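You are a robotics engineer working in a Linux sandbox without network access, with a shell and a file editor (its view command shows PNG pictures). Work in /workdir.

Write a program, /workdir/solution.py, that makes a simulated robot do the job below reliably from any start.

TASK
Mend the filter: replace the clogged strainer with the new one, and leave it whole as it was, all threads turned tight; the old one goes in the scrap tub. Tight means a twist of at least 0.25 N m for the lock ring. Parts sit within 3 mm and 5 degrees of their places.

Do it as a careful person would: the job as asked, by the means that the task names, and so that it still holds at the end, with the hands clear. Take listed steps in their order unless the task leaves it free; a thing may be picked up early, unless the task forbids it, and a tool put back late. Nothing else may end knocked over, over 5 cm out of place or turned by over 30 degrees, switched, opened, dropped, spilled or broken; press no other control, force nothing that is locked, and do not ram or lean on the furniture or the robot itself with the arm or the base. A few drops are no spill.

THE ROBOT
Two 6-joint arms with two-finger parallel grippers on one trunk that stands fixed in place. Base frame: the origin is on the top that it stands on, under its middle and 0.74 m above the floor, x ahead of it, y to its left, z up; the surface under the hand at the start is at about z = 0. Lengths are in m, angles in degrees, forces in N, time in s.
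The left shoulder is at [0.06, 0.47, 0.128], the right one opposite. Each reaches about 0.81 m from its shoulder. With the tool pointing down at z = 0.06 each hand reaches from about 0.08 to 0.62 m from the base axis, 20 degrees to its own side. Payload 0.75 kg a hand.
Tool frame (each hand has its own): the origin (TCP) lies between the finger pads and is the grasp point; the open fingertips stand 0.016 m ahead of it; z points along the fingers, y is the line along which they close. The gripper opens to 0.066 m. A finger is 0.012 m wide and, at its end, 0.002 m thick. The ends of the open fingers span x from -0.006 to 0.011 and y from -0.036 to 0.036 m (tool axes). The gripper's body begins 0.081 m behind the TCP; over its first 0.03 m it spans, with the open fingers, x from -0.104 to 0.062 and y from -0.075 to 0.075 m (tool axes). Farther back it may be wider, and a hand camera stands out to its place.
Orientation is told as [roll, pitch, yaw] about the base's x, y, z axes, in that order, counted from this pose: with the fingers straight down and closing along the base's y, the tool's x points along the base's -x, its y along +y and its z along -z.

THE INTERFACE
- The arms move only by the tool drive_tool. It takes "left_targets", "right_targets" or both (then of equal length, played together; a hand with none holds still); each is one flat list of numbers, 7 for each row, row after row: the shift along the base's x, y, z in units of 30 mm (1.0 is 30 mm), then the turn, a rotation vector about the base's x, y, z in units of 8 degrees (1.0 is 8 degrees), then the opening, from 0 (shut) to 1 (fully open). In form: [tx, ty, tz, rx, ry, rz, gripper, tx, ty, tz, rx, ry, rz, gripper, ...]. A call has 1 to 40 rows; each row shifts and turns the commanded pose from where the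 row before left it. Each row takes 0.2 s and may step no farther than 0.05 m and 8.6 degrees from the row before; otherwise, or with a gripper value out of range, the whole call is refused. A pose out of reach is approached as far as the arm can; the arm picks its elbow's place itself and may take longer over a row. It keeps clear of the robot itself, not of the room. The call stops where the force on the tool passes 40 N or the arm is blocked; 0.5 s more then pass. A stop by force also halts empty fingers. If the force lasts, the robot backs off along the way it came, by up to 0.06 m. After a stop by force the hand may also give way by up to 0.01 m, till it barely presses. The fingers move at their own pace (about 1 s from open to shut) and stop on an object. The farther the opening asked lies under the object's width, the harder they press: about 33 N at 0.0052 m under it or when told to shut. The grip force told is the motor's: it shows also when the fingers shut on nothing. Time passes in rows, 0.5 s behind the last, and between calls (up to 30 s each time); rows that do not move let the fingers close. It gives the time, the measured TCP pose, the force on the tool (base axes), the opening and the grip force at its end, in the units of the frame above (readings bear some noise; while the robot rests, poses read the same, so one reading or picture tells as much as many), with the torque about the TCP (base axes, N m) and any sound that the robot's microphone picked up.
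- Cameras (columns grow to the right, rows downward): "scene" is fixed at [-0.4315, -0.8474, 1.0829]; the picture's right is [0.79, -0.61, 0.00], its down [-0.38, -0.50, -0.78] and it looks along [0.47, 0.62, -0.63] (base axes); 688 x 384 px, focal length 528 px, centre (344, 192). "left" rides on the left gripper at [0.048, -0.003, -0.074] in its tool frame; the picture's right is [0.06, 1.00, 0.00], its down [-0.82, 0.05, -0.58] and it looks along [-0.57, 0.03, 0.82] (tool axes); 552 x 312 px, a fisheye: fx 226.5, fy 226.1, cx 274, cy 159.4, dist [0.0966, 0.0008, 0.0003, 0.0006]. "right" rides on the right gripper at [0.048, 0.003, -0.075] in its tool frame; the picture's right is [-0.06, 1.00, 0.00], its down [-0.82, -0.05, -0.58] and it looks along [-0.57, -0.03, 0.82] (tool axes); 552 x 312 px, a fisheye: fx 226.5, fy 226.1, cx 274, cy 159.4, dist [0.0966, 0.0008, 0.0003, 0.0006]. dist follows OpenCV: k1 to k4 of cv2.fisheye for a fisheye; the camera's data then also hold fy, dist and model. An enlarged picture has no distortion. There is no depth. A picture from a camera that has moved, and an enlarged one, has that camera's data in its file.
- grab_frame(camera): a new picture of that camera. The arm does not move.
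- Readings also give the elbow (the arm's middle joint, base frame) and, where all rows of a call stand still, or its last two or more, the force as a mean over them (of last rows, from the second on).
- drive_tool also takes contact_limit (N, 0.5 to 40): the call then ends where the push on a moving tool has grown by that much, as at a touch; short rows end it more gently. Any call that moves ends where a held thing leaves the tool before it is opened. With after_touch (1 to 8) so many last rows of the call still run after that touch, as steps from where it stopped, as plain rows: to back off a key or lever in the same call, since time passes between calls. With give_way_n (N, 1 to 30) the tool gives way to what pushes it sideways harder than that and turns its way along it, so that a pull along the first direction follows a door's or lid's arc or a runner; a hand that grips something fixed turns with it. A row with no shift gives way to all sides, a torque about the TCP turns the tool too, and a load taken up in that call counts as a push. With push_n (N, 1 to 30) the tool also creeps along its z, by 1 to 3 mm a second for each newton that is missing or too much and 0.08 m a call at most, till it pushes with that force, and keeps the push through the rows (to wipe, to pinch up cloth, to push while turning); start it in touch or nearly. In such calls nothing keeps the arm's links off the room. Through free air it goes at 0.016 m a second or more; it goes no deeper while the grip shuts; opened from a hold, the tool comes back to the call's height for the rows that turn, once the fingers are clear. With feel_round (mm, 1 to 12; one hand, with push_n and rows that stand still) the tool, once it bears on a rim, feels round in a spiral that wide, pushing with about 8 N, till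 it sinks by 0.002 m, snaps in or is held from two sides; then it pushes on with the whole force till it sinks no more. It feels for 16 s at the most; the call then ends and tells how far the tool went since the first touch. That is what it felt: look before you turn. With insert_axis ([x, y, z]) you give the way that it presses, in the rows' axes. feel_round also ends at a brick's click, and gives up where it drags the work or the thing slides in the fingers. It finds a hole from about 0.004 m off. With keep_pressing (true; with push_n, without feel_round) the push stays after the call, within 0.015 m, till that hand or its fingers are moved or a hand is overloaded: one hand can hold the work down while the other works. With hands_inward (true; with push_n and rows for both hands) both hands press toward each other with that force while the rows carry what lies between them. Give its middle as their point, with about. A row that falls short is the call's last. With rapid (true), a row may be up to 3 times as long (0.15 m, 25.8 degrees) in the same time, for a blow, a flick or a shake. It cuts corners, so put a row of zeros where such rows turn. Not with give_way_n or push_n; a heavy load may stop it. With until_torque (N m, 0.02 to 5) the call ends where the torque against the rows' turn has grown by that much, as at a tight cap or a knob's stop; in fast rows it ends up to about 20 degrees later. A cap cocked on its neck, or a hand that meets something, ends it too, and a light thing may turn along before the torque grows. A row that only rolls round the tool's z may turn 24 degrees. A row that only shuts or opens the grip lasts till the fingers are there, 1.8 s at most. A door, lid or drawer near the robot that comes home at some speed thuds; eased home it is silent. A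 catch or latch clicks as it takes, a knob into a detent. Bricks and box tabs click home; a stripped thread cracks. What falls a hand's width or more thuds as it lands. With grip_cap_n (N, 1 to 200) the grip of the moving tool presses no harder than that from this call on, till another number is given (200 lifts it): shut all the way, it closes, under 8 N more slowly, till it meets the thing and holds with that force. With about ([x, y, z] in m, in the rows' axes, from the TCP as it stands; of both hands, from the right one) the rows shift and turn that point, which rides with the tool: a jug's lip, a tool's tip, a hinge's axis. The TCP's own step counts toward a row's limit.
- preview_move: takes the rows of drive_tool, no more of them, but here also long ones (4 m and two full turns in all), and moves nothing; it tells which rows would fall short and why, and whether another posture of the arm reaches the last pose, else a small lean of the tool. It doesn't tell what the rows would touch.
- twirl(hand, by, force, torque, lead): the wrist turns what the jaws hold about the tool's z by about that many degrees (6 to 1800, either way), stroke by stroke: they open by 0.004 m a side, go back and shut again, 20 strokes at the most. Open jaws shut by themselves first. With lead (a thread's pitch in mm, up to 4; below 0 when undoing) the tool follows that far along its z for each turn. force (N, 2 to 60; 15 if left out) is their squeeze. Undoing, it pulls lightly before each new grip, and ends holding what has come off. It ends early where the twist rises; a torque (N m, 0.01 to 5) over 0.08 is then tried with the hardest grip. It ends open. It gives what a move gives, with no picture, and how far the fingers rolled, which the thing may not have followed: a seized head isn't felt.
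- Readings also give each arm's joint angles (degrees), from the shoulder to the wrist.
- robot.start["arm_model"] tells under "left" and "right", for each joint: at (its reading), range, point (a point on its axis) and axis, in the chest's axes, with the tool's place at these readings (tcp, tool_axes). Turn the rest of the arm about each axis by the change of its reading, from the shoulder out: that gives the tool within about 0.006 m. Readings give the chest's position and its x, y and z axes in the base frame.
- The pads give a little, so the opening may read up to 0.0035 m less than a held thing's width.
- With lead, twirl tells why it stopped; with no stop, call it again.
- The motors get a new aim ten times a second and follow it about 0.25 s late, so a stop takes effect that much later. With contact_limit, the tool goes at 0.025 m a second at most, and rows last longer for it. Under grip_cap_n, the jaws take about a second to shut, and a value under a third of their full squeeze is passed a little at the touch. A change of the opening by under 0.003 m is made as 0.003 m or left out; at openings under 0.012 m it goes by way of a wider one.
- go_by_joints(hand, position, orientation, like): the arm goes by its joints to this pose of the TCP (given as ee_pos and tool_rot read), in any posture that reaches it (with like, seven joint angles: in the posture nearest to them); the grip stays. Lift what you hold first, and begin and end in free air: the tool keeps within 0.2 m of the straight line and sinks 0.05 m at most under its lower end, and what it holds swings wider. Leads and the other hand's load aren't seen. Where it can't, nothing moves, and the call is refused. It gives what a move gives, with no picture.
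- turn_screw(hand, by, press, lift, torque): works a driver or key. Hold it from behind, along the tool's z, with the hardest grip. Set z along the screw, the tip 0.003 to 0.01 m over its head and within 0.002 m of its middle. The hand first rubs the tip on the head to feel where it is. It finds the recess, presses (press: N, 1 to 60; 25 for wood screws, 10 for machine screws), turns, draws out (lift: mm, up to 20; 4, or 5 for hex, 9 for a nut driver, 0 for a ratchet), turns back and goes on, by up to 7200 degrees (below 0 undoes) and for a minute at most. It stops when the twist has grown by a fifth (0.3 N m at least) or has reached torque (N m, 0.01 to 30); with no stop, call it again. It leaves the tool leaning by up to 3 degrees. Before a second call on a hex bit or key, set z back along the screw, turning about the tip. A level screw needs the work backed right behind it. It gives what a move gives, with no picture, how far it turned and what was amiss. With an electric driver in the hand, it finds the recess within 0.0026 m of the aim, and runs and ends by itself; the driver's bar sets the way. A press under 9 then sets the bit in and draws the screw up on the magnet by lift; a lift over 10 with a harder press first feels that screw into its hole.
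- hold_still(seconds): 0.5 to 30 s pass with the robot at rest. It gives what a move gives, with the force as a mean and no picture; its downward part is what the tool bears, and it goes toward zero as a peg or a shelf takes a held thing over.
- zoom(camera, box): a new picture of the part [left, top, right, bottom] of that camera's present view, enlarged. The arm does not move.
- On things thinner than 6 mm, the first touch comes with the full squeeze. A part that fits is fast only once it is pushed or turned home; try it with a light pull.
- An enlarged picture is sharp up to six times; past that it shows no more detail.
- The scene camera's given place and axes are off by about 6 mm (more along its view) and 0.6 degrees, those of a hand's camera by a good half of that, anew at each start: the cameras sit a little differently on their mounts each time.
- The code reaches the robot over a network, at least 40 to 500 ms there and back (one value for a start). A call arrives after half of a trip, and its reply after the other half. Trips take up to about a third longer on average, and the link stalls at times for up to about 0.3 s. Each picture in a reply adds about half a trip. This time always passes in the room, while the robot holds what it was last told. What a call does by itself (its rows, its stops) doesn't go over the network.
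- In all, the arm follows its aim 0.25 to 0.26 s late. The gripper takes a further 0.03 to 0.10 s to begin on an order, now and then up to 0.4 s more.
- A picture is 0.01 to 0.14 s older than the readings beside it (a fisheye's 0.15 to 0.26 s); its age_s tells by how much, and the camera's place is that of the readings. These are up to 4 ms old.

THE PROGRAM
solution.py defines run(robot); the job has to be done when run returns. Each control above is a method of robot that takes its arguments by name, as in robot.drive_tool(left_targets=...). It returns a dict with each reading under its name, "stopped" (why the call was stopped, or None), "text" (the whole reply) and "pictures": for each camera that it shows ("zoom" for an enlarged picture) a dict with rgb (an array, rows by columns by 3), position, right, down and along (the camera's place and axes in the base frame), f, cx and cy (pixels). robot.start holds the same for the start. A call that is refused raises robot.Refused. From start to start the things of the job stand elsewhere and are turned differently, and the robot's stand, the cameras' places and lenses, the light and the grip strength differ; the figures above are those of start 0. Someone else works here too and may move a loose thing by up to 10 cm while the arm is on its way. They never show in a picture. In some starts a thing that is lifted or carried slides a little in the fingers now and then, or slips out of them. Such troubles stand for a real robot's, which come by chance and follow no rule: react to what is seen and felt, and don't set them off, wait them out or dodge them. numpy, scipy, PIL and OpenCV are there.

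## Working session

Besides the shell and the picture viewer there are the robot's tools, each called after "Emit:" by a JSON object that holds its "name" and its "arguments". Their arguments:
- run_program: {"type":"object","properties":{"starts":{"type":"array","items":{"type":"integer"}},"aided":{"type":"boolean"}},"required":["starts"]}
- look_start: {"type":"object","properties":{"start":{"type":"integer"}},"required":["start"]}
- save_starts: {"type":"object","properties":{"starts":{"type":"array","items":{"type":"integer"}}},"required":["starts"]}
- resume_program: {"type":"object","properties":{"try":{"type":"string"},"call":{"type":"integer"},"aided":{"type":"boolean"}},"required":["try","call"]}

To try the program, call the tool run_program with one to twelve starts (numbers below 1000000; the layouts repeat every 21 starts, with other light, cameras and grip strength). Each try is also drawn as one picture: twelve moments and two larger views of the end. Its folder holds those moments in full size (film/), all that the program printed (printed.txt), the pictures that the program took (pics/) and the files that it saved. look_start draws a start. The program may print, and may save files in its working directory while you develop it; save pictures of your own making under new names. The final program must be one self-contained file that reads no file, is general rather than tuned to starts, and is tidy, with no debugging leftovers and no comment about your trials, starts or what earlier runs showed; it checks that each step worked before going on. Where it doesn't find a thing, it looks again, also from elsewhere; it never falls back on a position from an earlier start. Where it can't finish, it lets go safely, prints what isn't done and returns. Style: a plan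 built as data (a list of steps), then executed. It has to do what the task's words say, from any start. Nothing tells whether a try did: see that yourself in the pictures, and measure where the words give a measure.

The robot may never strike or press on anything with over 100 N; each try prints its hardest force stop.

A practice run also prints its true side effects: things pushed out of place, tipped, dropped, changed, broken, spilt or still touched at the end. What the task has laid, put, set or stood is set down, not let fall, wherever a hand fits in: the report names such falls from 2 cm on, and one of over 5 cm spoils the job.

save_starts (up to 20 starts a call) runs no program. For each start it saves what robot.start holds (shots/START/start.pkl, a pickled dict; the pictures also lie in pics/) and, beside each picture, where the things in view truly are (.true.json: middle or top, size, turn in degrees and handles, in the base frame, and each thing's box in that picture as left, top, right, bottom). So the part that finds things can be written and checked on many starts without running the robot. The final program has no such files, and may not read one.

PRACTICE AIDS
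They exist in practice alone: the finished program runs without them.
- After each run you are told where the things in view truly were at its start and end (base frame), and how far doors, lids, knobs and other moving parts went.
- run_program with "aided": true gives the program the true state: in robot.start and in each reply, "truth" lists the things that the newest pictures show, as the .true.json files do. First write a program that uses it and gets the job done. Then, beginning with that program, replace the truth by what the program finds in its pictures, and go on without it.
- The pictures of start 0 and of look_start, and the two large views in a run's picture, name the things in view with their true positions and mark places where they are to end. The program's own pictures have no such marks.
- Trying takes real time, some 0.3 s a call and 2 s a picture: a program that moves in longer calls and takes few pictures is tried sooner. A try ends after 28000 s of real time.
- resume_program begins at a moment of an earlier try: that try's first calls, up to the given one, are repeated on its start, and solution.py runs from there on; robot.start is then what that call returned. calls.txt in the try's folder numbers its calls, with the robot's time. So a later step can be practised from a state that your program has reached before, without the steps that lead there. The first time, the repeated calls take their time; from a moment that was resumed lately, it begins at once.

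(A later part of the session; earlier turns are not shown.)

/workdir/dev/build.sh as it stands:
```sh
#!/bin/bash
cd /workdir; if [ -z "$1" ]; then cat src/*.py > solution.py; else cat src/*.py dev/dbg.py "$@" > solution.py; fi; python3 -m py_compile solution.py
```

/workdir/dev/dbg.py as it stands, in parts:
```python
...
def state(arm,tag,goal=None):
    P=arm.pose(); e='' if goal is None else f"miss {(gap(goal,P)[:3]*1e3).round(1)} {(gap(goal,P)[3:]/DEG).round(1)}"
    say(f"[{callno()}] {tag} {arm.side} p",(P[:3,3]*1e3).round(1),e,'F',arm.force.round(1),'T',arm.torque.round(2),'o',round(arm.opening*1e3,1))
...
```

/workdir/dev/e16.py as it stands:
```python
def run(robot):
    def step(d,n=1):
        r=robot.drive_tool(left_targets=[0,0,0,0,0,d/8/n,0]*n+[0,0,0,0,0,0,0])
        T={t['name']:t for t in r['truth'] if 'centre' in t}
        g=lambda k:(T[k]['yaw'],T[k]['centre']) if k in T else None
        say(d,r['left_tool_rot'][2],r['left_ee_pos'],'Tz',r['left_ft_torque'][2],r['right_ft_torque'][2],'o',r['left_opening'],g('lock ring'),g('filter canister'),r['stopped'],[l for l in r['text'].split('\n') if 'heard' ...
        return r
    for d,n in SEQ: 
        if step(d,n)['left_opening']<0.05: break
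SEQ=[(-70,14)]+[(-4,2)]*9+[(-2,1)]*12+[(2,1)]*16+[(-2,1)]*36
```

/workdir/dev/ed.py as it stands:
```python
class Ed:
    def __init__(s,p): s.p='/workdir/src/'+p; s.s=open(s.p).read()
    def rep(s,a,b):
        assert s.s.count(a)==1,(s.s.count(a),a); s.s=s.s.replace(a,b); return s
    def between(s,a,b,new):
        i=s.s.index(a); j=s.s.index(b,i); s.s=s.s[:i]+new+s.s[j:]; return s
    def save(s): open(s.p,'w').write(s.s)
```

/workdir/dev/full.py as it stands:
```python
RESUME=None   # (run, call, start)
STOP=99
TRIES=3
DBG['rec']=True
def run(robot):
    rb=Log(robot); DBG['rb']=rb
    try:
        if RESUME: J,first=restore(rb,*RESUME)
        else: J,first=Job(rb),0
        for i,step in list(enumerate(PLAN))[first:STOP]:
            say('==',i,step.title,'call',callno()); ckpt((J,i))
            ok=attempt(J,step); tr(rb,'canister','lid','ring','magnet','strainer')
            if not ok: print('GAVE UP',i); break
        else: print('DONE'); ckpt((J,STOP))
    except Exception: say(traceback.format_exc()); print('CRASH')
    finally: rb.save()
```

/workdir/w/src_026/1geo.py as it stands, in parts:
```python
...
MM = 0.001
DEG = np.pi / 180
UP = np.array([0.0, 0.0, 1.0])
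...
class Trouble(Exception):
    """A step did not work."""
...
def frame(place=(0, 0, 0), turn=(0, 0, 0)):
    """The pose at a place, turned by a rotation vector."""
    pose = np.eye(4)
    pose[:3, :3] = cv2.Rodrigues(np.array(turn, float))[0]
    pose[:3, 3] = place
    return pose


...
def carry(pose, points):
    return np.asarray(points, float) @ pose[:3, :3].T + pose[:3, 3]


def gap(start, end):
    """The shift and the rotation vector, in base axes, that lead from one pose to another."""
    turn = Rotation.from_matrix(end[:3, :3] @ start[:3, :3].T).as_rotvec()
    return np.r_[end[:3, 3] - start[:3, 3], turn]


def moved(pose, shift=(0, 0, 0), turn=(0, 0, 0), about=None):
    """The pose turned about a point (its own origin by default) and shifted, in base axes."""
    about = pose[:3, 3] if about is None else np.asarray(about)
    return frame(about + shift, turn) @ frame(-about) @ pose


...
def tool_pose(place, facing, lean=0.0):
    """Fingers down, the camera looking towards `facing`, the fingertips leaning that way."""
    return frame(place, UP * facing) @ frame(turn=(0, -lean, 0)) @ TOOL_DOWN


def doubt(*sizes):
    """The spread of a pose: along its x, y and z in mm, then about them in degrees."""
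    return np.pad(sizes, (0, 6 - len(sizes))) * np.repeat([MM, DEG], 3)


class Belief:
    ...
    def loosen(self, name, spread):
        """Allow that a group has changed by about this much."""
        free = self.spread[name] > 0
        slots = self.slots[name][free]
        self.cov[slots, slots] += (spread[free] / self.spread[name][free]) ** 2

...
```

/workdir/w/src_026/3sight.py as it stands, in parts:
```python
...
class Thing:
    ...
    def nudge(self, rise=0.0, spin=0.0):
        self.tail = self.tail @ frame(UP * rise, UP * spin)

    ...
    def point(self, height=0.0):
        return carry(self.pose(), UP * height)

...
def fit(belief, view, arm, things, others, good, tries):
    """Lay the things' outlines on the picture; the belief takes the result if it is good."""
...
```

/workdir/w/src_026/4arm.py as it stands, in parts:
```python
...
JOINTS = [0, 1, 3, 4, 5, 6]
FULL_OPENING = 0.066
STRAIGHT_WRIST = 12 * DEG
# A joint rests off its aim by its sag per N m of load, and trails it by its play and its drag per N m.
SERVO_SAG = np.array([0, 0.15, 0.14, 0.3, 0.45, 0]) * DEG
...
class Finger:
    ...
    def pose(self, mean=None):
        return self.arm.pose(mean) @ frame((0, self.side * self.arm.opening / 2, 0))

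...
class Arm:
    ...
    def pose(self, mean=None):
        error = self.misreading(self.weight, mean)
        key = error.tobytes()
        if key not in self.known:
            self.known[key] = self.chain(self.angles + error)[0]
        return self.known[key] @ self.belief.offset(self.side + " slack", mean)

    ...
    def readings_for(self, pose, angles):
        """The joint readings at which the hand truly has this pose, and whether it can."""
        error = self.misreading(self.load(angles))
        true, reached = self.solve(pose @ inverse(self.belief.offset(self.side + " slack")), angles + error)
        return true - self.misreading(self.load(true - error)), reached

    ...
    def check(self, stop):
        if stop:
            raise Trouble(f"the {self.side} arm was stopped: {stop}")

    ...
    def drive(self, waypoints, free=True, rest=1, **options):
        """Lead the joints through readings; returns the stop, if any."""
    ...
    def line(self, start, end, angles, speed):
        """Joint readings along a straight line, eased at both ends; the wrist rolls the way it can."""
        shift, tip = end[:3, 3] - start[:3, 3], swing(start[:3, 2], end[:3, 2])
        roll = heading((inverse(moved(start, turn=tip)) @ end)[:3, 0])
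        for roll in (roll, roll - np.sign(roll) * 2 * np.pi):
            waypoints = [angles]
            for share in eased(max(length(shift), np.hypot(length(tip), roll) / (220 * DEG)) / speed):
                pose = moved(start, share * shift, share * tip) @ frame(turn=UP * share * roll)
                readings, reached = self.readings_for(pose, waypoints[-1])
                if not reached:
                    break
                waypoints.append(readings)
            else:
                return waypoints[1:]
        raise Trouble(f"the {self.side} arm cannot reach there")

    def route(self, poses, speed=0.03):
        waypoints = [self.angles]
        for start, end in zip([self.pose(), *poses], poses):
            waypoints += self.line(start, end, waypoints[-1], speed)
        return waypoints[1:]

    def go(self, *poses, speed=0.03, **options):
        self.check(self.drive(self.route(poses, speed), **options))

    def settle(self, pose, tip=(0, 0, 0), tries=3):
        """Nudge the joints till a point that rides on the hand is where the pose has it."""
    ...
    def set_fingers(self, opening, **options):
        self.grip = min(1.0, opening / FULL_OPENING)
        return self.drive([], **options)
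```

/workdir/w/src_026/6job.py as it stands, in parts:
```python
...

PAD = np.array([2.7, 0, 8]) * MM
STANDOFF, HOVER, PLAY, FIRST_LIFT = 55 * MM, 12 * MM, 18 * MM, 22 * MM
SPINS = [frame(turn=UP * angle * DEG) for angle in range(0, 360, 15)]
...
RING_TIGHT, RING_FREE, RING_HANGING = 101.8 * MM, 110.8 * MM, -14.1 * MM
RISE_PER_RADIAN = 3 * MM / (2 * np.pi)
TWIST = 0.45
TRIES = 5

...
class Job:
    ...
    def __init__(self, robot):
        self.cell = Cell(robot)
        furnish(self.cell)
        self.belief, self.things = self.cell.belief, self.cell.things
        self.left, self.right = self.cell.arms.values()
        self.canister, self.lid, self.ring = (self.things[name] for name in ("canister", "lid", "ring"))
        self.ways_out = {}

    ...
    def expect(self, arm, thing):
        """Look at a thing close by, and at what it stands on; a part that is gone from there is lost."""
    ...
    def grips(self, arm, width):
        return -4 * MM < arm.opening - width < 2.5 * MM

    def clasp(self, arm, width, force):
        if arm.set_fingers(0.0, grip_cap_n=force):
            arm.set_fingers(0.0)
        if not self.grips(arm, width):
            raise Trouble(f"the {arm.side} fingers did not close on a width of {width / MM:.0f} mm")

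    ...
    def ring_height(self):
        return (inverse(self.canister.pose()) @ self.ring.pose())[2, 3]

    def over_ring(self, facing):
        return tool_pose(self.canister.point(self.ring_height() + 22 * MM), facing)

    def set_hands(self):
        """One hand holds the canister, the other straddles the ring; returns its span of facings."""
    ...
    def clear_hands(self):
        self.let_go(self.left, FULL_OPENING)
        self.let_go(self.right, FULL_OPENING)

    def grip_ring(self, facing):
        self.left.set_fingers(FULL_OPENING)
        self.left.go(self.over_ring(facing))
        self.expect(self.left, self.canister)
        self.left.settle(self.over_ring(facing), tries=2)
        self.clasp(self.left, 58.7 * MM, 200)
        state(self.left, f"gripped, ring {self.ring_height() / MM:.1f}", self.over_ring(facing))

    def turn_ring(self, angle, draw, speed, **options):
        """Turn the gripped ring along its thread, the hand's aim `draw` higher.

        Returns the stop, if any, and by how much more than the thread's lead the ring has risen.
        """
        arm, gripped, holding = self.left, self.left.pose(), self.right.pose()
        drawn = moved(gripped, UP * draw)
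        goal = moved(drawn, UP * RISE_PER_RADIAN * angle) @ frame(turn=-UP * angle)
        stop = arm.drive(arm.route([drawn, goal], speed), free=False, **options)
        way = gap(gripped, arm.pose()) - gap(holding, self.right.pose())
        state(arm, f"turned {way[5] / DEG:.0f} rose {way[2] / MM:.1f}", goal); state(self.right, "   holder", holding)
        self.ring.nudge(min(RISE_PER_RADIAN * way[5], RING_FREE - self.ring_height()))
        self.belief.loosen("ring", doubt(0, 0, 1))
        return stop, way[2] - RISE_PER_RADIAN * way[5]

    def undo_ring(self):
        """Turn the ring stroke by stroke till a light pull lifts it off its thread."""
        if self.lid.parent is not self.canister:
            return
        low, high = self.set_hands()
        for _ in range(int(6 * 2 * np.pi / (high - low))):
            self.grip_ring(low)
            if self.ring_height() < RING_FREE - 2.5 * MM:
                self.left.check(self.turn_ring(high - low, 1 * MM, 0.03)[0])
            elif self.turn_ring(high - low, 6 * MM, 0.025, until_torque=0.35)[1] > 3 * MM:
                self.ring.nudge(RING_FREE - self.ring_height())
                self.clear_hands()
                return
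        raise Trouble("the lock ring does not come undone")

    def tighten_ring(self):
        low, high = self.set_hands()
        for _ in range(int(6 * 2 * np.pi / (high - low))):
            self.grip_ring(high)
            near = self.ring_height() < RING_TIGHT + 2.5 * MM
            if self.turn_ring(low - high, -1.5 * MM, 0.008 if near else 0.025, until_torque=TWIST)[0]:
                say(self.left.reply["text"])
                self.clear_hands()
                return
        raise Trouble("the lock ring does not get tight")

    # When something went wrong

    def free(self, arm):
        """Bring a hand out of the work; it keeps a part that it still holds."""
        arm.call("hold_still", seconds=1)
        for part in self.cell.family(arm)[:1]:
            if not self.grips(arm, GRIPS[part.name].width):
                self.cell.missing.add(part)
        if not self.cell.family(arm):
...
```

```bash
cd /workdir && cut -c1-170 runs/027_start5/out.txt
```

```text
-70 13.7 [0.2708, 0.0924, 0.1274] Tz 0.11 -0.03 o 0.0588 (-28.0, [0.272, 0.093, 0.113]) (-97.0, [0.271, 0.094, 0.059]) None []
-4 10.0 [0.2708, 0.0924, 0.1273] Tz 0.08 -0.05 o 0.0588 (-32.0, [0.271, 0.093, 0.113]) (-97.0, [0.271, 0.094, 0.059]) None []
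-4 5.9 [0.2707, 0.0925, 0.1272] Tz 0.11 -0.04 o 0.0588 (-36.0, [0.271, 0.094, 0.113]) (-97.0, [0.271, 0.094, 0.059]) None []
-4 2.0 [0.2706, 0.0922, 0.1274] Tz 0.11 -0.04 o 0.0588 (-40.0, [0.271, 0.093, 0.113]) (-96.0, [0.271, 0.095, 0.059]) None []
-4 -2.1 [0.2706, 0.0922, 0.1273] Tz 0.11 -0.1 o 0.0588 (-44.0, [0.271, 0.094, 0.113]) (-96.0, [0.271, 0.095, 0.059]) None []
-4 -6.0 [0.2703, 0.0921, 0.1272] Tz 0.13 -0.03 o 0.0588 (-48.0, [0.271, 0.094, 0.113]) (-96.0, [0.271, 0.095, 0.059]) None []
-4 -10.2 [0.2702, 0.0922, 0.1271] Tz 0.09 -0.06 o 0.0588 (-52.0, [0.271, 0.094, 0.113]) (-96.0, [0.271, 0.095, 0.059]) None []
-4 -14.1 [0.2702, 0.092, 0.1271] Tz 0.09 -0.05 o 0.0588 (-56.0, [0.271, 0.094, 0.113]) (-96.0, [0.271, 0.095, 0.059]) None []
-4 -17.9 [0.2704, 0.0917, 0.127] Tz 0.1 -0.04 o 0.0588 (-60.0, [0.271, 0.094, 0.113]) (-96.0, [0.271, 0.095, 0.059]) None []
-4 -22.2 [0.2704, 0.0917, 0.1269] Tz 0.21 -0.13 o 0.0588 (-64.0, [0.271, 0.094, 0.113]) (-96.0, [0.271, 0.095, 0.059]) None []
-2 -23.7 [0.2708, 0.0915, 0.1271] Tz 0.31 -0.21 o 0.0588 (-65.0, [0.271, 0.093, 0.113]) (-96.0, [0.271, 0.095, 0.059]) None []
-2 -25.3 [0.271, 0.0914, 0.1271] Tz 0.43 -0.3 o 0.0588 (-67.0, [0.272, 0.093, 0.113]) (-96.0, [0.272, 0.095, 0.059]) None []
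-2 -27.4 [0.271, 0.0914, 0.1271] Tz 0.49 -0.41 o 0.0588 (-69.0, [0.272, 0.093, 0.113]) (-96.0, [0.272, 0.095, 0.059]) None []
-2 -28.9 [0.2711, 0.0913, 0.1271] Tz 0.59 -0.52 o 0.0588 (-70.0, [0.272, 0.093, 0.113]) (-97.0, [0.272, 0.095, 0.059]) None []
-2 -31.7 [0.2704, 0.0917, 0.1273] Tz 0.38 -0.3 o 0.0585 (-71.0, [0.272, 0.093, 0.113]) (-97.0, [0.272, 0.095, 0.059]) None []
-2 -33.0 [0.2708, 0.0917, 0.1272] Tz 0.48 -0.41 o 0.0582 (-71.0, [0.273, 0.093, 0.113]) (-97.0, [0.273, 0.094, 0.059]) None []
-2 -34.6 [0.2711, 0.0917, 0.1273] Tz 0.77 -0.67 o 0.0582 (-72.0, [0.274, 0.093, 0.113]) (-97.0, [0.273, 0.094, 0.059]) None []
-2 -36.5 [0.2715, 0.0916, 0.1271] Tz 0.76 -0.66 o 0.0579 (-73.0, [0.274, 0.092, 0.113]) (-97.0, [0.274, 0.094, 0.059]) None []
-2 -38.5 [0.2717, 0.0917, 0.1271] Tz 0.77 -0.65 o 0.0579 (-73.0, [0.275, 0.092, 0.113]) (-97.0, [0.275, 0.093, 0.059]) None []
-2 -40.8 [0.2712, 0.0921, 0.1272] Tz 0.73 -0.66 o 0.0579 (-73.0, [0.276, 0.092, 0.113]) (-97.0, [0.275, 0.093, 0.059]) None []
-2 -42.5 [0.2716, 0.0924, 0.1273] Tz 0.86 -0.75 o 0.0579 (-73.0, [0.276, 0.092, 0.113]) (-97.0, [0.276, 0.093, 0.059]) None []
-2 -44.3 [0.2718, 0.0926, 0.1273] Tz 0.82 -0.76 o 0.0579 (-74.0, [0.277, 0.091, 0.113]) (-97.0, [0.277, 0.093, 0.059]) None []
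2 -44.4 [0.2718, 0.0926, 0.1273] Tz 0.08 -0.2 o 0.0579 (-74.0, [0.277, 0.091, 0.113]) (-97.0, [0.277, 0.093, 0.059]) None []
2 -43.6 [0.2708, 0.0926, 0.1273] Tz -0.43 0.36 o 0.0579 (-73.0, [0.276, 0.091, 0.113]) (-97.0, [0.276, 0.093, 0.059]) None []
2 -42.0 [0.2698, 0.0921, 0.1274] Tz -0.46 0.35 o 0.0579 (-71.0, [0.275, 0.091, 0.113]) (-95.0, [0.275, 0.092, 0.059]) None []
2 -40.1 [0.2688, 0.0919, 0.1276] Tz -0.52 0.45 o 0.0579 (-70.0, [0.274, 0.091, 0.113]) (-93.0, [0.275, 0.092, 0.059]) None []
2 -38.3 [0.2682, 0.0916, 0.1275] Tz -0.57 0.48 o 0.0579 (-68.0, [0.274, 0.091, 0.113]) (-92.0, [0.274, 0.092, 0.059]) None []
2 -36.5 [0.2683, 0.0912, 0.1275] Tz -0.58 0.47 o 0.0579 (-67.0, [0.274, 0.09, 0.113]) (-91.0, [0.274, 0.092, 0.059]) None []
2 -34.4 [0.2683, 0.0912, 0.1275] Tz -0.64 0.52 o 0.0579 (-66.0, [0.273, 0.091, 0.113]) (-91.0, [0.274, 0.093, 0.059]) None []
2 -32.7 [0.2689, 0.0909, 0.1274] Tz -0.69 0.59 o 0.0579 (-66.0, [0.273, 0.091, 0.113]) (-90.0, [0.273, 0.093, 0.059]) None []
2 -30.4 [0.2689, 0.0908, 0.1274] Tz -0.52 0.44 o 0.0579 (-64.0, [0.273, 0.091, 0.113]) (-90.0, [0.273, 0.093, 0.059]) None []
2 -28.0 [0.2689, 0.0907, 0.1274] Tz -0.41 0.33 o 0.0579 (-61.0, [0.273, 0.091, 0.113]) (-90.0, [0.274, 0.093, 0.059]) None []
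2 -25.4 [0.2689, 0.0905, 0.1275] Tz -0.22 0.2 o 0.0579 (-59.0, [0.273, 0.091, 0.113]) (-90.0, [0.274, 0.093, 0.059]) None []
2 -23.3 [0.2692, 0.0906, 0.1274] Tz -0.17 0.03 o 0.0579 (-57.0, [0.274, 0.091, 0.113]) (-90.0, [0.274, 0.093, 0.059]) None []
2 -21.3 [0.2694, 0.0905, 0.1274] Tz -0.13 0.04 o 0.0579 (-55.0, [0.274, 0.091, 0.113]) (-90.0, [0.274, 0.093, 0.059]) None []
2 -19.3 [0.2694, 0.0904, 0.1274] Tz -0.1 -0.03 o 0.0579 (-53.0, [0.274, 0.091, 0.113]) (-90.0, [0.274, 0.093, 0.059]) None []
2 -17.4 [0.2694, 0.0903, 0.1275] Tz -0.12 0.06 o 0.0579 (-51.0, [0.274, 0.091, 0.114]) (-90.0, [0.274, 0.093, 0.059]) None []
2 -15.2 [0.2694, 0.0902, 0.1275] Tz -0.07 -0.01 o 0.0579 (-49.0, [0.274, 0.091, 0.114]) (-90.0, [0.274, 0.093, 0.059]) None []
-2 -16.3 [0.2695, 0.0903, 0.1275] Tz 0.1 -0.02 o 0.0579 (-50.0, [0.274, 0.091, 0.114]) (-90.0, [0.274, 0.092, 0.059]) None []
-2 -18.4 [0.2695, 0.0904, 0.1274] Tz 0.08 -0.02 o 0.0579 (-52.0, [0.274, 0.091, 0.113]) (-90.0, [0.274, 0.092, 0.059]) None []
-2 -20.5 [0.2695, 0.0906, 0.1274] Tz 0.11 -0.03 o 0.0579 (-54.0, [0.274, 0.091, 0.113]) (-90.0, [0.274, 0.092, 0.059]) None []
-2 -22.2 [0.2695, 0.0907, 0.1274] Tz 0.1 0.0 o 0.0579 (-56.0, [0.274, 0.091, 0.113]) (-90.0, [0.274, 0.092, 0.059]) None []
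-2 -23.9 [0.2695, 0.0908, 0.1273] Tz 0.19 -0.07 o 0.0579 (-57.0, [0.274, 0.091, 0.113]) (-90.0, [0.274, 0.092, 0.059]) None []
-2 -25.9 [0.2696, 0.0909, 0.1273] Tz 0.27 -0.19 o 0.0579 (-59.0, [0.274, 0.091, 0.113]) (-90.0, [0.274, 0.092, 0.059]) None []
-2 -27.9 [0.27, 0.0907, 0.1274] Tz 0.39 -0.29 o 0.0579 (-61.0, [0.274, 0.091, 0.113]) (-90.0, [0.274, 0.092, 0.059]) None []
-2 -29.7 [0.2702, 0.0907, 0.1273] Tz 0.51 -0.45 o 0.0579 (-63.0, [0.274, 0.091, 0.113]) (-91.0, [0.274, 0.092, 0.059]) None []
-2 -31.3 [0.2704, 0.0908, 0.1273] Tz 0.6 -0.53 o 0.0579 (-64.0, [0.274, 0.091, 0.113]) (-91.0, [0.274, 0.092, 0.059]) None []
-2 -32.9 [0.2708, 0.0907, 0.1272] Tz 0.74 -0.62 o 0.0579 (-66.0, [0.275, 0.091, 0.113]) (-91.0, [0.275, 0.092, 0.059]) None []
-2 -34.9 [0.2703, 0.0911, 0.1273] Tz 0.73 -0.63 o 0.0579 (-66.0, [0.275, 0.091, 0.113]) (-91.0, [0.275, 0.092, 0.059]) None []
-2 -36.9 [0.2706, 0.0912, 0.1273] Tz 0.82 -0.72 o 0.0579 (-67.0, [0.276, 0.091, 0.113]) (-91.0, [0.276, 0.092, 0.059]) None []
-2 -38.5 [0.2701, 0.0915, 0.1275] Tz 0.84 -0.76 o 0.0579 (-68.0, [0.276, 0.09, 0.113]) (-91.0, [0.276, 0.092, 0.059]) None []
-2 -41.4 [0.2708, 0.0924, 0.1276] Tz 0.41 -0.43 o 0.0576 (-68.0, [0.277, 0.09, 0.113]) (-91.0, [0.277, 0.092, 0.059]) None []
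-2 -43.2 [0.2713, 0.0928, 0.1275] Tz 0.47 -0.45 o 0.0573 (-68.0, [0.278, 0.09, 0.113]) (-92.0, [0.278, 0.091, 0.059]) None []
-2 -45.3 [0.2714, 0.0934, 0.1275] Tz 0.36 -0.37 o 0.0567 (-68.0, [0.279, 0.089, 0.113]) (-92.0, [0.279, 0.091, 0.059]) None []
-2 -47.2 [0.2715, 0.0939, 0.1275] Tz 0.42 -0.4 o 0.0564 (-68.0, [0.279, 0.089, 0.113]) (-92.0, [0.279, 0.091, 0.059]) None []
-2 -48.7 [0.2714, 0.0944, 0.1276] Tz 0.59 -0.56 o 0.0564 (-68.0, [0.28, 0.089, 0.113]) (-92.0, [0.279, 0.091, 0.059]) None []
-2 -50.6 [0.272, 0.0948, 0.1277] Tz 0.68 -0.63 o 0.0561 (-69.0, [0.28, 0.089, 0.113]) (-92.0, [0.28, 0.09, 0.059]) None []
-2 -52.3 [0.2724, 0.0951, 0.1278] Tz 0.8 -0.76 o 0.0561 (-69.0, [0.281, 0.088, 0.113]) (-92.0, [0.281, 0.09, 0.059]) None []
-2 -55.0 [0.2727, 0.0959, 0.1276] Tz 0.49 -0.43 o 0.0555 (-69.0, [0.282, 0.088, 0.113]) (-92.0, [0.282, 0.09, 0.059]) None []
-2 -56.8 [0.2735, 0.0965, 0.1277] Tz 0.16 -0.18 o 0.0552 (-69.0, [0.283, 0.088, 0.113]) (-92.0, [0.283, 0.089, 0.059]) None []
-2 -59.4 [0.2738, 0.098, 0.1278] Tz 0.22 -0.23 o 0.054 (-70.0, [0.283, 0.087, 0.113]) (-92.0, [0.283, 0.089, 0.059]) None []
-2 -61.3 [0.2748, 0.0985, 0.1279] Tz 0.3 -0.29 o 0.0534 (-70.0, [0.284, 0.087, 0.113]) (-92.0, [0.284, 0.089, 0.059]) None []
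-2 -63.0 [0.2752, 0.0994, 0.1279] Tz 0.31 -0.37 o 0.0528 (-70.0, [0.284, 0.087, 0.113]) (-92.0, [0.284, 0.089, 0.059]) None []
-2 -65.0 [0.2759, 0.1, 0.128] Tz 0.26 -0.32 o 0.0522 (-70.0, [0.285, 0.086, 0.114]) (-93.0, [0.285, 0.088, 0.059]) None []
-2 -66.9 [0.2761, 0.1008, 0.128] Tz 0.39 -0.31 o 0.0516 (-70.0, [0.286, 0.086, 0.114]) (-93.0, [0.285, 0.088, 0.059]) None []
-2 -69.2 [0.2778, 0.1016, 0.1281] Tz 0.06 -0.1 o 0.051 (-70.0, [0.287, 0.086, 0.114]) (-93.0, [0.287, 0.088, 0.059]) None []
-2 -71.3 [0.2795, 0.1037, 0.1283] Tz 0.12 -0.11 o 0.0465 (-70.0, [0.289, 0.085, 0.114]) (-93.0, [0.288, 0.087, 0.059]) None []
```

```bash
cd /workdir
cd dev && python3 - <<'E'
from ed import Ed
e=Ed('4arm.py')
e.rep('FULL_OPENING = 0.066\n','FULL_OPENING = 0.066\nPAD = np.array([2.7, 0, 8]) * MM\n')
e.rep('''        """Joint readings along a straight line, eased at both ends; the wrist rolls the way it can."""
''','''        """Joint readings that lead the pads straight, eased at both ends; the wrist rolls the way it can."""
        start, end = start @ frame(PAD), end @ frame(PAD)
''')
e.rep('self.readings_for(pose, waypoints[-1])','self.readings_for(pose @ frame(-PAD), waypoints[-1])')
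e.save()
e=Ed('6job.py')
e.rep('PAD = np.array([2.7, 0, 8]) * MM\n','')
e.rep('TWIST = 0.45\n','RING_WIDTH = 58.7 * MM\nSEATED, TIGHT, FIRM = 0.14, 0.28, 0.35  # twists in N m, beyond what it takes to run the ring on its thread\nSTROKES = 24\n')
e.rep('self.ways_out = {}','self.ways_out, self.running_torques = {}, [0.12]')
e.rep('tool_pose(self.canister.point(self.ring_height() + 22 * MM), facing)','tool_pose(self.canister.point(self.ring_height() + 12 * MM), facing) @ frame(-PAD)')
e.between('    def grip_ring(self','    # When something went wrong','''    def grip_ring(self, facing):
        self.left.set_fingers(FULL_OPENING)
        self.left.go(self.over_ring(facing))
        self.belief.loosen("ring", doubt(0, 0, 1))
        self.expect(self.left, self.canister)
        self.left.settle(self.over_ring(facing), PAD, tries=2)
        self.clasp(self.left, RING_WIDTH, 200)
        state(self.left, f"gripped, ring {self.ring_height() / MM:.1f}", self.over_ring(facing))

    def turn_ring(self, angle, draw, speed, **options):
        """Turn the gripped ring along its thread, the hand's aim `draw` higher.

        Returns the stop, if any, and by how much more than the thread's lead the ring has risen.
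        """
        arm, gripped, holding = self.left, self.left.pose(), self.right.pose()
        drawn = moved(gripped, UP * draw)
        goal = moved(drawn, UP * RISE_PER_RADIAN * angle, -drawn[:3, 2] * angle, carry(drawn, PAD))
        stop = arm.drive(arm.route([drawn, goal][not draw:], speed), free=False, **options)
        way = gap(gripped, arm.pose()) - gap(holding, self.right.pose())
        state(arm, f"turned {way[5] / DEG:.1f} rose {way[2] / MM:.1f} twist {self.twist():.2f} R {self.right.torque[2]}", goal)
        self.ring.nudge(min(RISE_PER_RADIAN * way[5], RING_FREE - self.ring_height()))
        if not self.grips(arm, RING_WIDTH):
            raise Trouble("the lock ring has left the fingers")
        return stop, way[2] - RISE_PER_RADIAN * way[5]

    def twist(self):
        return abs(self.left.torque[2]) - np.median(self.running_torques)

    def undo_ring(self):
        """Break the ring loose in short turns, then run it up till a light pull lifts it off its thread."""
        if self.lid.parent is not self.canister:
            return
        (low, high), loose = self.set_hands(), False
        for _ in range(STROKES):
            self.grip_ring(low)
            if self.ring_height() > RING_FREE - 2.5 * MM:
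                if self.turn_ring(high - low, 6 * MM, 0.025, until_torque=TIGHT)[1] > 3 * MM:
                    self.ring.nudge(RING_FREE - self.ring_height())
                    self.clear_hands()
                    return
            elif loose:
                self.left.check(self.turn_ring(high - low, 1 * MM, 0.03)[0])
                self.running_torques.append(abs(self.left.torque[2]))
            else:
                self.turn_ring(3 * DEG, 0.0, 0.008)
                self.turn_ring(9 * DEG, 0.0, 0.008)
                loose = self.twist() < SEATED / 2
        raise Trouble("the lock ring does not come undone")

    def seat_ring(self, span):
        """Turn the gripped ring on till it resists, then step by step; returns the greatest twist."""
        for _ in range(int(span / (20 * DEG))):
            if self.turn_ring(-20 * DEG, 0.0, 0.008, until_torque=SEATED)[0] or self.twist() > SEATED:
                break
        twists = [self.twist()]
        while len(twists) < 7 and twists[-1] < FIRM:
            self.turn_ring(-1.8 * DEG, 0.0, 0.008)
            twists.append(self.twist())
        self.turn_ring(0.5 * DEG, 0.0, 0.008)
        return max(twists)

    def tighten_ring(self):
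        """Run the ring down its thread and draw it tight; a ring that binds higher up is backed off."""
        (low, high), twists = self.set_hands(), []
        for _ in range(STROKES):
            self.grip_ring(high)
            if self.ring_height() < RING_TIGHT + 2.6 * MM:
                twists.append(self.seat_ring(high - low - 10 * DEG))
                if twists[-1] > FIRM or sum(twist > TIGHT for twist in twists) > 2:
                    self.clear_hands()
                    return
            elif self.turn_ring(low - high, -1.5 * MM, 0.025, until_torque=TIGHT)[0]:
                self.grip_ring(low)
                self.turn_ring(high - low, 3 * MM, 0.025, until_torque=FIRM)
        raise Trouble("the lock ring does not get tight")

''')
e.save()
E
cd /workdir; dev/build.sh dev/full.py
```

```text
(no output)
```

```bash
cd /workdir/dev && python3 - <<'E'
from ed import Ed
Ed('6job.py').rep('[drawn, goal][not draw:]','[drawn, goal]').rep('-1.8 * DEG','-2.2 * DEG').save()
E
cd /workdir; sed -i 's/^TRIES=3/TRIES=4/' dev/full.py; dev/build.sh dev/full.py; cat > dev/lg.sh <<'E'
#!/bin/bash
# lg.sh RUN START [width]  : compact log
grep -v "trial\|CKPT\|est-true\|truth\|None \[.hardest\|None \[.stops" /workdir/runs/$(printf %03d $1)_start$2/out.txt | grep -v "^  fit.* \(0\.[5-9][0-9]\|1.00\)  \[\| 0.00 FAIL" | sed 's/ T \[.*\] o/ o/; s/  */ /g; s/; the commanded.*//' | cut -c1-${3:-150}
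E
```

```text
(no output)
```

Emit:
{"name": "run_program", "arguments": {"starts": [1,2,3,18], "aided": true}}

```text
start 1: the program ran to its end; ended at 1216 s after 652 calls; force stops 0; side effects: none; picture: runs/028_start1/film.png
truly, at the start (base frame, m): filter canister middle [0.254, 0.066, 0.058], turned -108.0 degrees; strainer middle [0.141, -0.206, 0.018], turned 85.0 degrees; filter lid middle [0.254, 0.066, 0.136], turned -108.0 degrees; lock ring middle [0.254, 0.066, 0.112], turned -108.0 degrees; red magnet middle [0.254, 0.066, 0.111], turned -108.0 degrees; scrap tub top [0.221, 0.273, 0.004], turned -81.0 degrees; service board middle [0.315, -0.204, 0.027], turned -96.0 degrees; scrap tub middle [0.221, 0.273, 0.025], turned -81.0 degrees; leaflet middle [0.514, 0.375, 0.133], turned -103.0 degrees
truly, at the end (base frame, m): filter canister middle [0.244, 0.065, 0.058], turned -113.0 degrees; strainer middle [0.244, 0.065, 0.072], turned -19.0 degrees; filter lid middle [0.244, 0.066, 0.136], turned -103.0 degrees; lock ring middle [0.244, 0.065, 0.112], turned -76.0 degrees; red magnet middle [0.244, 0.066, 0.111], turned -103.0 degrees; clogged strainer middle [0.223, 0.281, 0.023], turned -172.0 degrees; scrap tub top [0.221, 0.273, 0.004], turned -81.0 degrees; scrap tub middle [0.221, 0.273, 0.025], turned -81.0 degrees; service board middle [0.315, -0.204, 0.027], turned -96.0 degrees; leaflet middle [0.514, 0.375, 0.133], turned -103.0 degrees
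DONE

start 2: the program ran to its end; ended at 1156 s after 589 calls; force stops 0; side effects: none; picture: runs/028_start2/film.png
truly, at the start (base frame, m): filter canister middle [0.291, 0.056, 0.058], turned -81.0 degrees; strainer middle [0.312, -0.221, 0.069], turned 66.0 degrees; filter lid middle [0.291, 0.056, 0.136], turned -81.0 degrees; lock ring middle [0.291, 0.056, 0.112], turned -81.0 degrees; red magnet middle [0.291, 0.056, 0.111], turned -81.0 degrees; scrap tub top [0.273, 0.308, 0.004], turned -94.0 degrees; scrap tub middle [0.273, 0.308, 0.025], turned -94.0 degrees; service board middle [0.305, -0.227, 0.027], turned -112.0 degrees; leaflet middle [0.574, 0.426, 0.133], turned -99.0 degrees
truly, at the end (base frame, m): filter canister middle [0.287, 0.06, 0.058], turned -79.0 degrees; strainer middle [0.287, 0.06, 0.072], turned 76.0 degrees; filter lid middle [0.287, 0.061, 0.136], turned -70.0 degrees; lock ring middle [0.287, 0.06, 0.112], turned -35.0 degrees; red magnet middle [0.287, 0.061, 0.111], turned -70.0 degrees; clogged strainer middle [0.269, 0.318, 0.023], turned 175.0 degrees; scrap tub top [0.273, 0.308, 0.004], turned -94.0 degrees; scrap tub middle [0.273, 0.308, 0.025], turned -94.0 degrees; service board middle [0.305, -0.227, 0.027], turned -112.0 degrees; leaflet middle [0.574, 0.426, 0.133], turned -99.0 degrees
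Trying to put the new strainer in: the right arm was stopped: stopped in row 6 (right hand): the held thing left the tool; the commanded pose is now the measured one
Trying to put the lid back with the magnet: the lid does not go down into the canister
DONE

start 3: the program ran to its end; ended at 759 s after 486 calls; force stops 0; side effects: none; picture: runs/028_start3/film.png
truly, at the start (base frame, m): filter canister middle [0.257, 0.055, 0.058], turned -93.0 degrees; strainer middle [0.124, -0.248, 0.069], turned -157.0 degrees; filter lid middle [0.257, 0.055, 0.136], turned -93.0 degrees; lock ring middle [0.257, 0.055, 0.112], turned -93.0 degrees; red magnet middle [0.257, 0.055, 0.111], turned -93.0 degrees; scrap tub top [0.169, 0.248, 0.004], turned -82.0 degrees; leaflet middle [0.436, 0.415, 0.133], turned -81.0 degrees; scrap tub middle [0.169, 0.248, 0.025], turned -82.0 degrees; plug middle [0.592, -0.66, 0.134], turned -90.0 degrees; service board middle [0.191, -0.229, 0.027], turned -66.0 degrees
truly, at the end (base frame, m): filter canister middle [0.252, 0.056, 0.058], turned -91.0 degrees; strainer middle [0.252, 0.058, 0.072], turned 174.0 degrees; filter lid middle [0.252, 0.057, 0.136], turned -90.0 degrees; lock ring middle [0.252, 0.056, 0.112], turned -56.0 degrees; red magnet middle [0.252, 0.057, 0.111], turned -90.0 degrees; clogged strainer middle [0.179, 0.257, 0.022], turned -174.0 degrees; scrap tub top [0.169, 0.248, 0.004], turned -82.0 degrees; scrap tub middle [0.169, 0.248, 0.025], turned -82.0 degrees; leaflet middle [0.436, 0.415, 0.133], turned -81.0 degrees; service board middle [0.19, -0.229, 0.027], turned -65.0 degrees
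DONE

start 18: the program ran to its end; ended at 1054 s after 605 calls; force stops 0; side effects: none; picture: runs/028_start18/film.png
truly, at the start (base frame, m): filter canister middle [0.245, 0.008, 0.058], turned -73.0 degrees; strainer middle [0.31, -0.084, 0.018], turned 167.0 degrees; filter lid middle [0.245, 0.008, 0.136], turned -73.0 degrees; lock ring middle [0.245, 0.008, 0.112], turned -73.0 degrees; red magnet middle [0.245, 0.008, 0.111], turned -73.0 degrees; scrap tub top [0.213, 0.219, 0.004], turned -79.0 degrees; leaflet middle [0.444, 0.383, 0.133], turned -100.0 degrees; scrap tub middle [0.213, 0.219, 0.025], turned -79.0 degrees; service board middle [0.24, -0.247, 0.027], turned -89.0 degrees
truly, at the end (base frame, m): filter canister middle [0.241, 0.004, 0.058], turned -69.0 degrees; strainer middle [0.241, 0.004, 0.072], turned -167.0 degrees; filter lid middle [0.24, 0.004, 0.136], turned -69.0 degrees; lock ring middle [0.241, 0.004, 0.112], turned -125.0 degrees; red magnet middle [0.24, 0.004, 0.111], turned -69.0 degrees; clogged strainer middle [0.21, 0.227, 0.023], turned 11.0 degrees; scrap tub top [0.213, 0.219, 0.004], turned -79.0 degrees; scrap tub middle [0.213, 0.219, 0.025], turned -79.0 degrees; service board middle [0.24, -0.247, 0.027], turned -89.0 degrees; leaflet middle [0.444, 0.383, 0.133], turned -100.0 degrees
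DONE
```

```bash
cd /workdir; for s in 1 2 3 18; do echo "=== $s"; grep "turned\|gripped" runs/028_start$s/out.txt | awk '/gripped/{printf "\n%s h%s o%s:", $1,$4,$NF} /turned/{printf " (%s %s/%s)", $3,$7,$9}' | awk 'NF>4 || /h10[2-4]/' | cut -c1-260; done
```

```text
=== 1
[51] h102.1 o58.6: (2.5 0.16/0.28) (9.0 -0.02/0.08)
[58] h102.3 o58.6: (139.4 -0.05/-0.01)
[65] h103.5 o58.0: (139.6 -0.04/0.06)
[74] h104.6 o58.4: (139.6 0.02/-0.05)
[81] h105.8 o58.8: (139.6 0.00/0.05)
[88] h106.9 o58.8: (140.0 0.04/0.01)
[95] h108.1 o58.6: (139.5 0.03/0.05)
[104] h109.4 o58.0: (139.7 -0.01/-0.02)
[112] h110.5 o58.4: (139.7 -0.02/0.0)
[403] h111.4 o58.0: (-139.7 0.01/-0.08)
[410] h110.2 o58.2: (-47.6 0.02/-0.04)
[418] h110.1 o58.0: (139.8 -0.01/0.08)
[424] h110.8 o58.0: (-139.8 0.00/0.05)
[432] h109.8 o58.6: (-139.6 -0.01/-0.14)
[439] h108.6 o58.8: (-77.3 0.03/0.09)
[447] h108.5 o58.8: (74.1 -0.03/-0.03)
[455] h108.9 o58.8: (-33.5 0.02/0.01)
[464] h108.9 o58.4: (139.2 0.00/0.08)
[471] h109.9 o58.4: (-140.1 0.02/0.03)
[480] h108.5 o58.2: (-110.7 0.04/0.08)
[487] h107.9 o58.4: (139.6 0.00/0.0)
[495] h108.9 o58.4: (-140.1 -0.01/-0.06)
[502] h107.5 o58.0: (-29.4 0.01/0.07)
[511] h107.6 o58.2: (139.6 -0.02/0.07)
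[517] h108.6 o58.2: (-139.6 0.01/0.04)
[525] h107.3 o58.8: (-139.6 0.02/-0.08)
[533] h106.1 o58.8: (-139.6 0.03/-0.12)
[542] h104.9 o58.6: (-82.0 0.01/0.03)
[550] h104.6 o58.4: (139.6 -0.02/0.0)
[558] h105.5 o58.2: (-43.6 0.05/0.02)
[567] h105.5 o58.2: (139.8 -0.03/0.06)
[575] h106.5 o58.0: (-139.4 0.01/-0.09)
[584] h105.2 o58.2: (-139.3 -0.01/-0.09)
[593] h104.0 o58.6: (-19.7 -0.03/0.0) (-19.3 -0.02/-0.06) (-19.1 0.01/0.01) (-19.0 -0.01/0.02) (-19.3 -0.01/-0.07) (-19.0 -0.03/-0.11) (-1.1 0.01/-0.16) (-1.1 0.00/-0.1) (-1.2 -0.01/-0.18) (-1.4 -0.02/-0.17) (-1.3 0.00/-0.2) (-1.1 -0.02/-0.17) (1.0 -0.01/-0.08
[619] h103.0 o58.8: (-20.0 -0.01/-0.05) (-0.8 0.02/0.03) (-1.4 0.00/-0.04) (-1.6 -0.03/-0.06) (-1.2 0.00/-0.05) (-1.5 -0.01/-0.04) (-1.5 -0.02/0.0) (-1.1 -0.01/-0.05) (0.6 -0.02/0.02)
[636] h102.7 o58.0: (-19.4 0.00/0.02) (-18.2 0.55/-0.43) (-0.0 0.23/0.26)
=== 2
[48] h102.1 o58.2: (2.3 0.18/0.29) (8.9 -0.05/0.03)
[57] h102.0 o58.9: (140.2 0.00/-0.05)
[66] h103.2 o58.2: (139.9 -0.06/0.1)
[73] h104.3 o57.9: (139.6 -0.02/-0.05)
[81] h105.6 o58.6: (139.8 -0.04/0.08)
[88] h106.6 o58.9: (139.4 -0.01/0.04)
[96] h108.0 o58.9: (139.7 -0.02/0.1)
[103] h109.0 o58.2: (139.7 0.02/0.04)
[111] h110.2 o58.2: (139.3 0.02/-0.01)
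[446] h111.3 o58.9: (-139.6 0.02/0.06)
[454] h110.5 o58.2: (-139.5 -0.01/0.01)
[461] h109.5 o58.2: (-139.4 -0.03/0.02)
[469] h108.3 o58.6: (-139.5 -0.02/-0.09)
[478] h107.3 o58.9: (-86.5 -0.01/0.04)
[486] h106.3 o57.9: (139.4 -0.01/0.02)
[494] h107.7 o57.9: (-139.6 -0.02/-0.09)
[501] h106.6 o58.6: (-139.3 0.02/-0.03)
[510] h105.5 o58.9: (-139.8 0.01/0.01)
[517] h104.3 o58.9: (-19.5 -0.03/-0.06) (-0.7 0.01/0.08) (-1.4 0.03/0.01) (-1.3 0.02/-0.02) (-1.4 0.02/0.02) (-1.2 -0.04/-0.05) (-1.3 -0.02/0.0) (-1.2 -0.03/0.01) (0.7 0.00/0.08)
[533] h104.0 o58.2: (-2.2 0.00/-0.04) (-1.5 0.00/-0.06) (-1.4 -0.04/-0.03) (-1.3 0.03/-0.04) (-1.2 0.01/0.04) (-1.4 0.01/-0.02) (-1.3 -0.01/-0.05) (0.9 0.00/0.04)
[547] h103.9 o58.6: (-19.6 -0.02/0.0) (-19.3 0.01/-0.02) (-19.7 0.00/-0.04) (-19.5 -0.02/-0.01) (-19.7 0.05/-0.08) (-19.2 0.00/-0.1) (-1.6 -0.01/-0.08) (-1.5 0.01/-0.11) (-1.8 0.03/-0.13) (-1.5 0.08/-0.15) (-1.7 0.06/-0.21) (-1.6 0.16/-0.23) (0.3 0.10/0.03)
[573] h102.8 o58.6: (-19.0 0.23/-0.24) (-1.4 0.23/-0.26) (-1.2 0.42/-0.43) (0.0 0.17/0.09)
=== 3
[48] h102.0 o57.9: (2.2 0.18/0.15) (9.0 0.00/0.04)
[55] h102.0 o58.8: (139.7 -0.05/-0.02)
[62] h103.1 o58.8: (139.8 0.01/0.01)
[71] h104.4 o58.3: (139.8 0.01/0.05)
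[80] h105.6 o58.0: (139.3 -0.05/0.0)
[88] h106.8 o58.7: (139.2 0.00/0.09)
[95] h108.0 o58.8: (139.5 -0.02/0.02)
[102] h109.1 o58.8: (139.3 -0.04/0.04)
[111] h110.2 o58.3: (139.6 -0.07/0.03)
[378] h111.5 o58.7: (-139.5 -0.02/-0.07)
[386] h110.5 o58.8: (-139.3 -0.02/-0.16)
[394] h109.3 o58.7: (-139.3 -0.03/-0.1)
[403] h108.2 o58.2: (-139.4 -0.01/-0.02)
[410] h107.1 o58.0: (-139.3 0.00/-0.04)
[419] h106.0 o58.7: (-139.3 0.00/-0.08)
[427] h104.7 o58.8: (-139.5 0.00/-0.08)
[435] h103.4 o58.7: (-19.2 -0.02/-0.04) (-19.7 0.00/-0.09) (-1.1 -0.01/0.01) (-1.3 -0.02/0.01) (-0.9 0.02/-0.07) (-1.0 -0.01/-0.11) (-1.1 -0.03/-0.14) (-1.1 -0.05/-0.07) (-1.0 -0.01/-0.1) (1.3 0.01/-0.05)
[454] h103.0 o58.7: (-19.6 0.02/-0.02) (-19.3 -0.08/0.04) (-1.9 0.00/0.03) (-1.8 -0.05/-0.03) (-1.7 -0.01/-0.08) (-1.5 -0.02/-0.05) (-1.8 -0.05/-0.03) (-1.4 -0.03/-0.13) (0.6 -0.02/-0.05)
[472] h102.7 o58.3: (-18.2 0.45/-0.51) (0.0 0.08/0.09)
=== 18
[55] h102.0 o58.3: (2.3 0.19/0.21) (8.5 0.00/0.05)
[64] h102.1 o58.9: (139.7 -0.03/0.03)
[71] h103.3 o58.9: (139.4 -0.04/0.03)
[80] h104.5 o58.6: (139.6 0.01/0.04)
[89] h105.6 o58.0: (139.6 -0.04/-0.02)
[96] h106.9 o58.3: (139.7 0.00/0.06)
[105] h108.1 o58.9: (139.5 -0.03/0.02)
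[114] h109.2 o58.9: (139.5 -0.04/0.03)
[121] h110.4 o58.6: (139.3 -0.06/-0.06)
[129] h111.1 o58.0: (139.7 -0.05/-0.04)
[138] h111.7 o58.3: (139.7 -0.01/-0.03)
[438] h111.6 o58.6: (-139.4 -0.04/-0.06)
[445] h110.4 o58.9: (-50.6 0.02/0.1)
[453] h110.0 o58.9: (139.9 -0.01/-0.02)
[461] h111.1 o58.9: (-139.5 0.04/-0.12)
[470] h110.0 o58.9: (-80.3 0.04/0.02)
[479] h109.5 o57.7: (139.5 -0.03/0.06)
[485] h110.6 o58.0: (-139.8 0.03/-0.04)
[492] h109.5 o58.6: (-139.8 0.04/-0.01)
[501] h108.3 o58.9: (-139.4 -0.02/-0.11)
[510] h107.2 o58.9: (-139.5 -0.01/-0.17)
[519] h105.9 o58.3: (-20.8 -0.03/0.04)
[528] h105.8 o58.9: (139.4 0.01/0.04)
[534] h107.0 o58.9: (-14.8 0.01/0.06)
[542] h106.7 o58.0: (139.4 0.02/0.02)
[550] h108.0 o58.0: (-139.7 0.02/-0.03)
[559] h106.8 o58.3: (-139.7 -0.04/-0.06)
[568] h105.6 o58.9: (-139.6 -0.01/-0.03)
[576] h104.5 o58.9: (-139.2 -0.02/-0.07)
[583] h103.3 o58.6: (-19.6 -0.01/-0.02) (-19.6 0.02/-0.04) (-19.4 0.01/-0.08) (-19.5 0.01/-0.05) (-18.0 0.49/-0.55) (-0.0 0.13/0.08)
```

```bash
cd /workdir && dev/lg.sh 28 2 | sed -n '/== 4/,/== 7/p'
```

```text
== 4 put the new strainer in call 240
[249] reached right p [ 310.7 -225. 132.6] miss [ 0.3 -0.8 -0.8] [-0.1 -0.1 -0.3] F [ 2.3 2.3 -0.4] o 54.7
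 # 251 drive_tool stopped in row 6 (right hand): the held thing left the tool
!! 251 Trying to put the new strainer in: the right arm was stopped: stopped in row 6 (right hand): the held thing left the tool
 fit101 c267 L new strainer 0.14 FAIL [0. 0. 0.] [0. 0.] 0.5s
 fit102 c269 R new strainer 0.30 FAIL [0. 0. 0.] [0. 0.] 0.7s
[280] reached right p [ 311.3 -223.4 132.9] miss [-0.1 0.4 -0.1] [-0. 0.1 0. ] F [0. 0.3 0.2] o 54.4
[286] hover [-0.4 2.5 16.1] right p [287.8 57.8 261. ] F [-0.9 -0.6 -0.5] o 35.2
[291] hover [-1. 1.1 1. ] right p [287.8 57.6 245.9] F [2.7 5.1 1.6] o 35.2
[294] rise 97 [ 1.1 0. -3.1] right p [288.9 58. 228.7] F [2. 7.2 2.2] o 35.2
[297] rise 45 [ 0.4 -1.1 -0.3] right p [288.1 56.2 179.5] F [2.3 7.3 2.1] o 35.2
[300] rise 15 [ 1.1 -0.3 3.3] right p [289. 56.5 153.2] F [0.7 1.7 1.3] o 35.2
[303] rise 2 [0.5 0.2 1. ] right p [288.6 56.4 137.9] F [1.1 0.9 1.2] o 35.2
[303] release [0.5 0.2 3. ] right p [288.6 56.4 137.9] F [1.1 0.9 1.2] o 35.2
== 5 put the sheath back call 306
[315] reached right p [ 380.3 -198.2 124.1] miss [ 0. -0.2 -0. ] [-0.1 0.2 0.3] F [-2.1 -2.5 0. ] o 42.2
[321] hover [ 0.3 3.5 15.1] right p [286.6 58.1 268.5] F [-0.9 -3.7 -0.6] o 23.4
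[324] hover [ 0.7 -0.2 0.6] right p [288.2 57.1 254.2] F [-0.2 0.8 1. ] o 23.4
[327] rise 85 [-0.3 -0. -2.8] right p [288.1 57.4 237.7] F [2.8 6.3 1.8] o 23.4
[330] rise 45 [ 1.1 -0.1 -0.4] right p [288.9 57.2 200.1] F [ 0.6 1.4 -0.5] o 23.4
[333] rise 15 [-1.1 0. 1.9] right p [287.1 57.5 172.5] F [0.4 0.1 0.9] o 23.4
[336] rise 0 [ 0.1 -0.7 1.6] right p [288.6 56.8 157.5] F [0.5 0.3 1.2] o 23.4
[338] release [0.6 0.8 0.4] right p [288.4 57.8 155.8] F [-1.2 -3.2 0.5] o 22.4
== 6 put the lid back with the magnet call 341
[353] reached right p [ 335.4 -308.8 132.8] miss [-0.1 -1. 0.2] [ 0.1 0.3 -0.2] F [0.5 0.3 1.7] o 60.5
 fit173 c359 L lid 0.45 [ 0.3 -0. 0.2] [0. 0.1] 0.8s
[359] hover [-4.8 0.1 9.7] right p [283.3 56.3 289. ] F [-2.8 -5.2 -5.7] o 41.9
 fit177 c364 L lid 0.48 [ 0.1 0.1 -0.1] [0. 0.] 0.9s
[364] hover [ 0.2 -0.2 0.2] right p [287.1 54.7 279.5] F [-0.5 -0.3 -3.7] o 41.9
[367] rise 93 [ 1.8 -1.1 -0.9] right p [288.1 54. 265.4] F [ 2.7 5.8 -0.4] o 41.9
[370] rise 45 [-1.3 -0.5 -2. ] right p [285.7 54.8 216.4] F [ 1. 2.1 -0.8] o 41.9
[373] rise 15 [0.5 2.3 6.2] right p [286.9 56.2 194.6] F [-0.9 0.8 0.9] o 41.9
!! 373 Trying to put the lid back with the magnet: the lid does not go down into the canister
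[391] hover [-1.3 6.1 12.1] right p [283. 55.4 291.7] F [-0.9 -2.2 -2.2] o 41.6
[396] hover [-0.7 0.3 -1.2] right p [285.4 55.1 278.6] F [-0.5 -2.7 -1.8] o 41.6
[399] rise 93 [ 1.1 -1.5 -3.6] right p [287.6 54.1 263.3] F [3.5 6.7 1.2] o 41.6
[402] rise 45 [ 0.4 -0.2 2.2] right p [287.1 55.5 221.1] F [3.2 5.9 0.2] o 41.6
[405] rise 15 [-0. -0.3 -2.6] right p [286.2 55.6 186.2] F [0.9 5.3 0.3] o 41.6
 fit215 c408 L lid 0.45 [ 0. 0.2 -0.1] [0. 0.1] 1.1s
[408] rise -2 [ 0.1 -0.7 3.1] right p [286.5 55.3 175.3] F [-0.3 1. 1.1] o 41.6
[410] release [0.5 1.5 0.5] right p [287. 56.3 174.2] F [0.1 2.1 4.3] o 41.6
== 7 tighten the ring call 413
```

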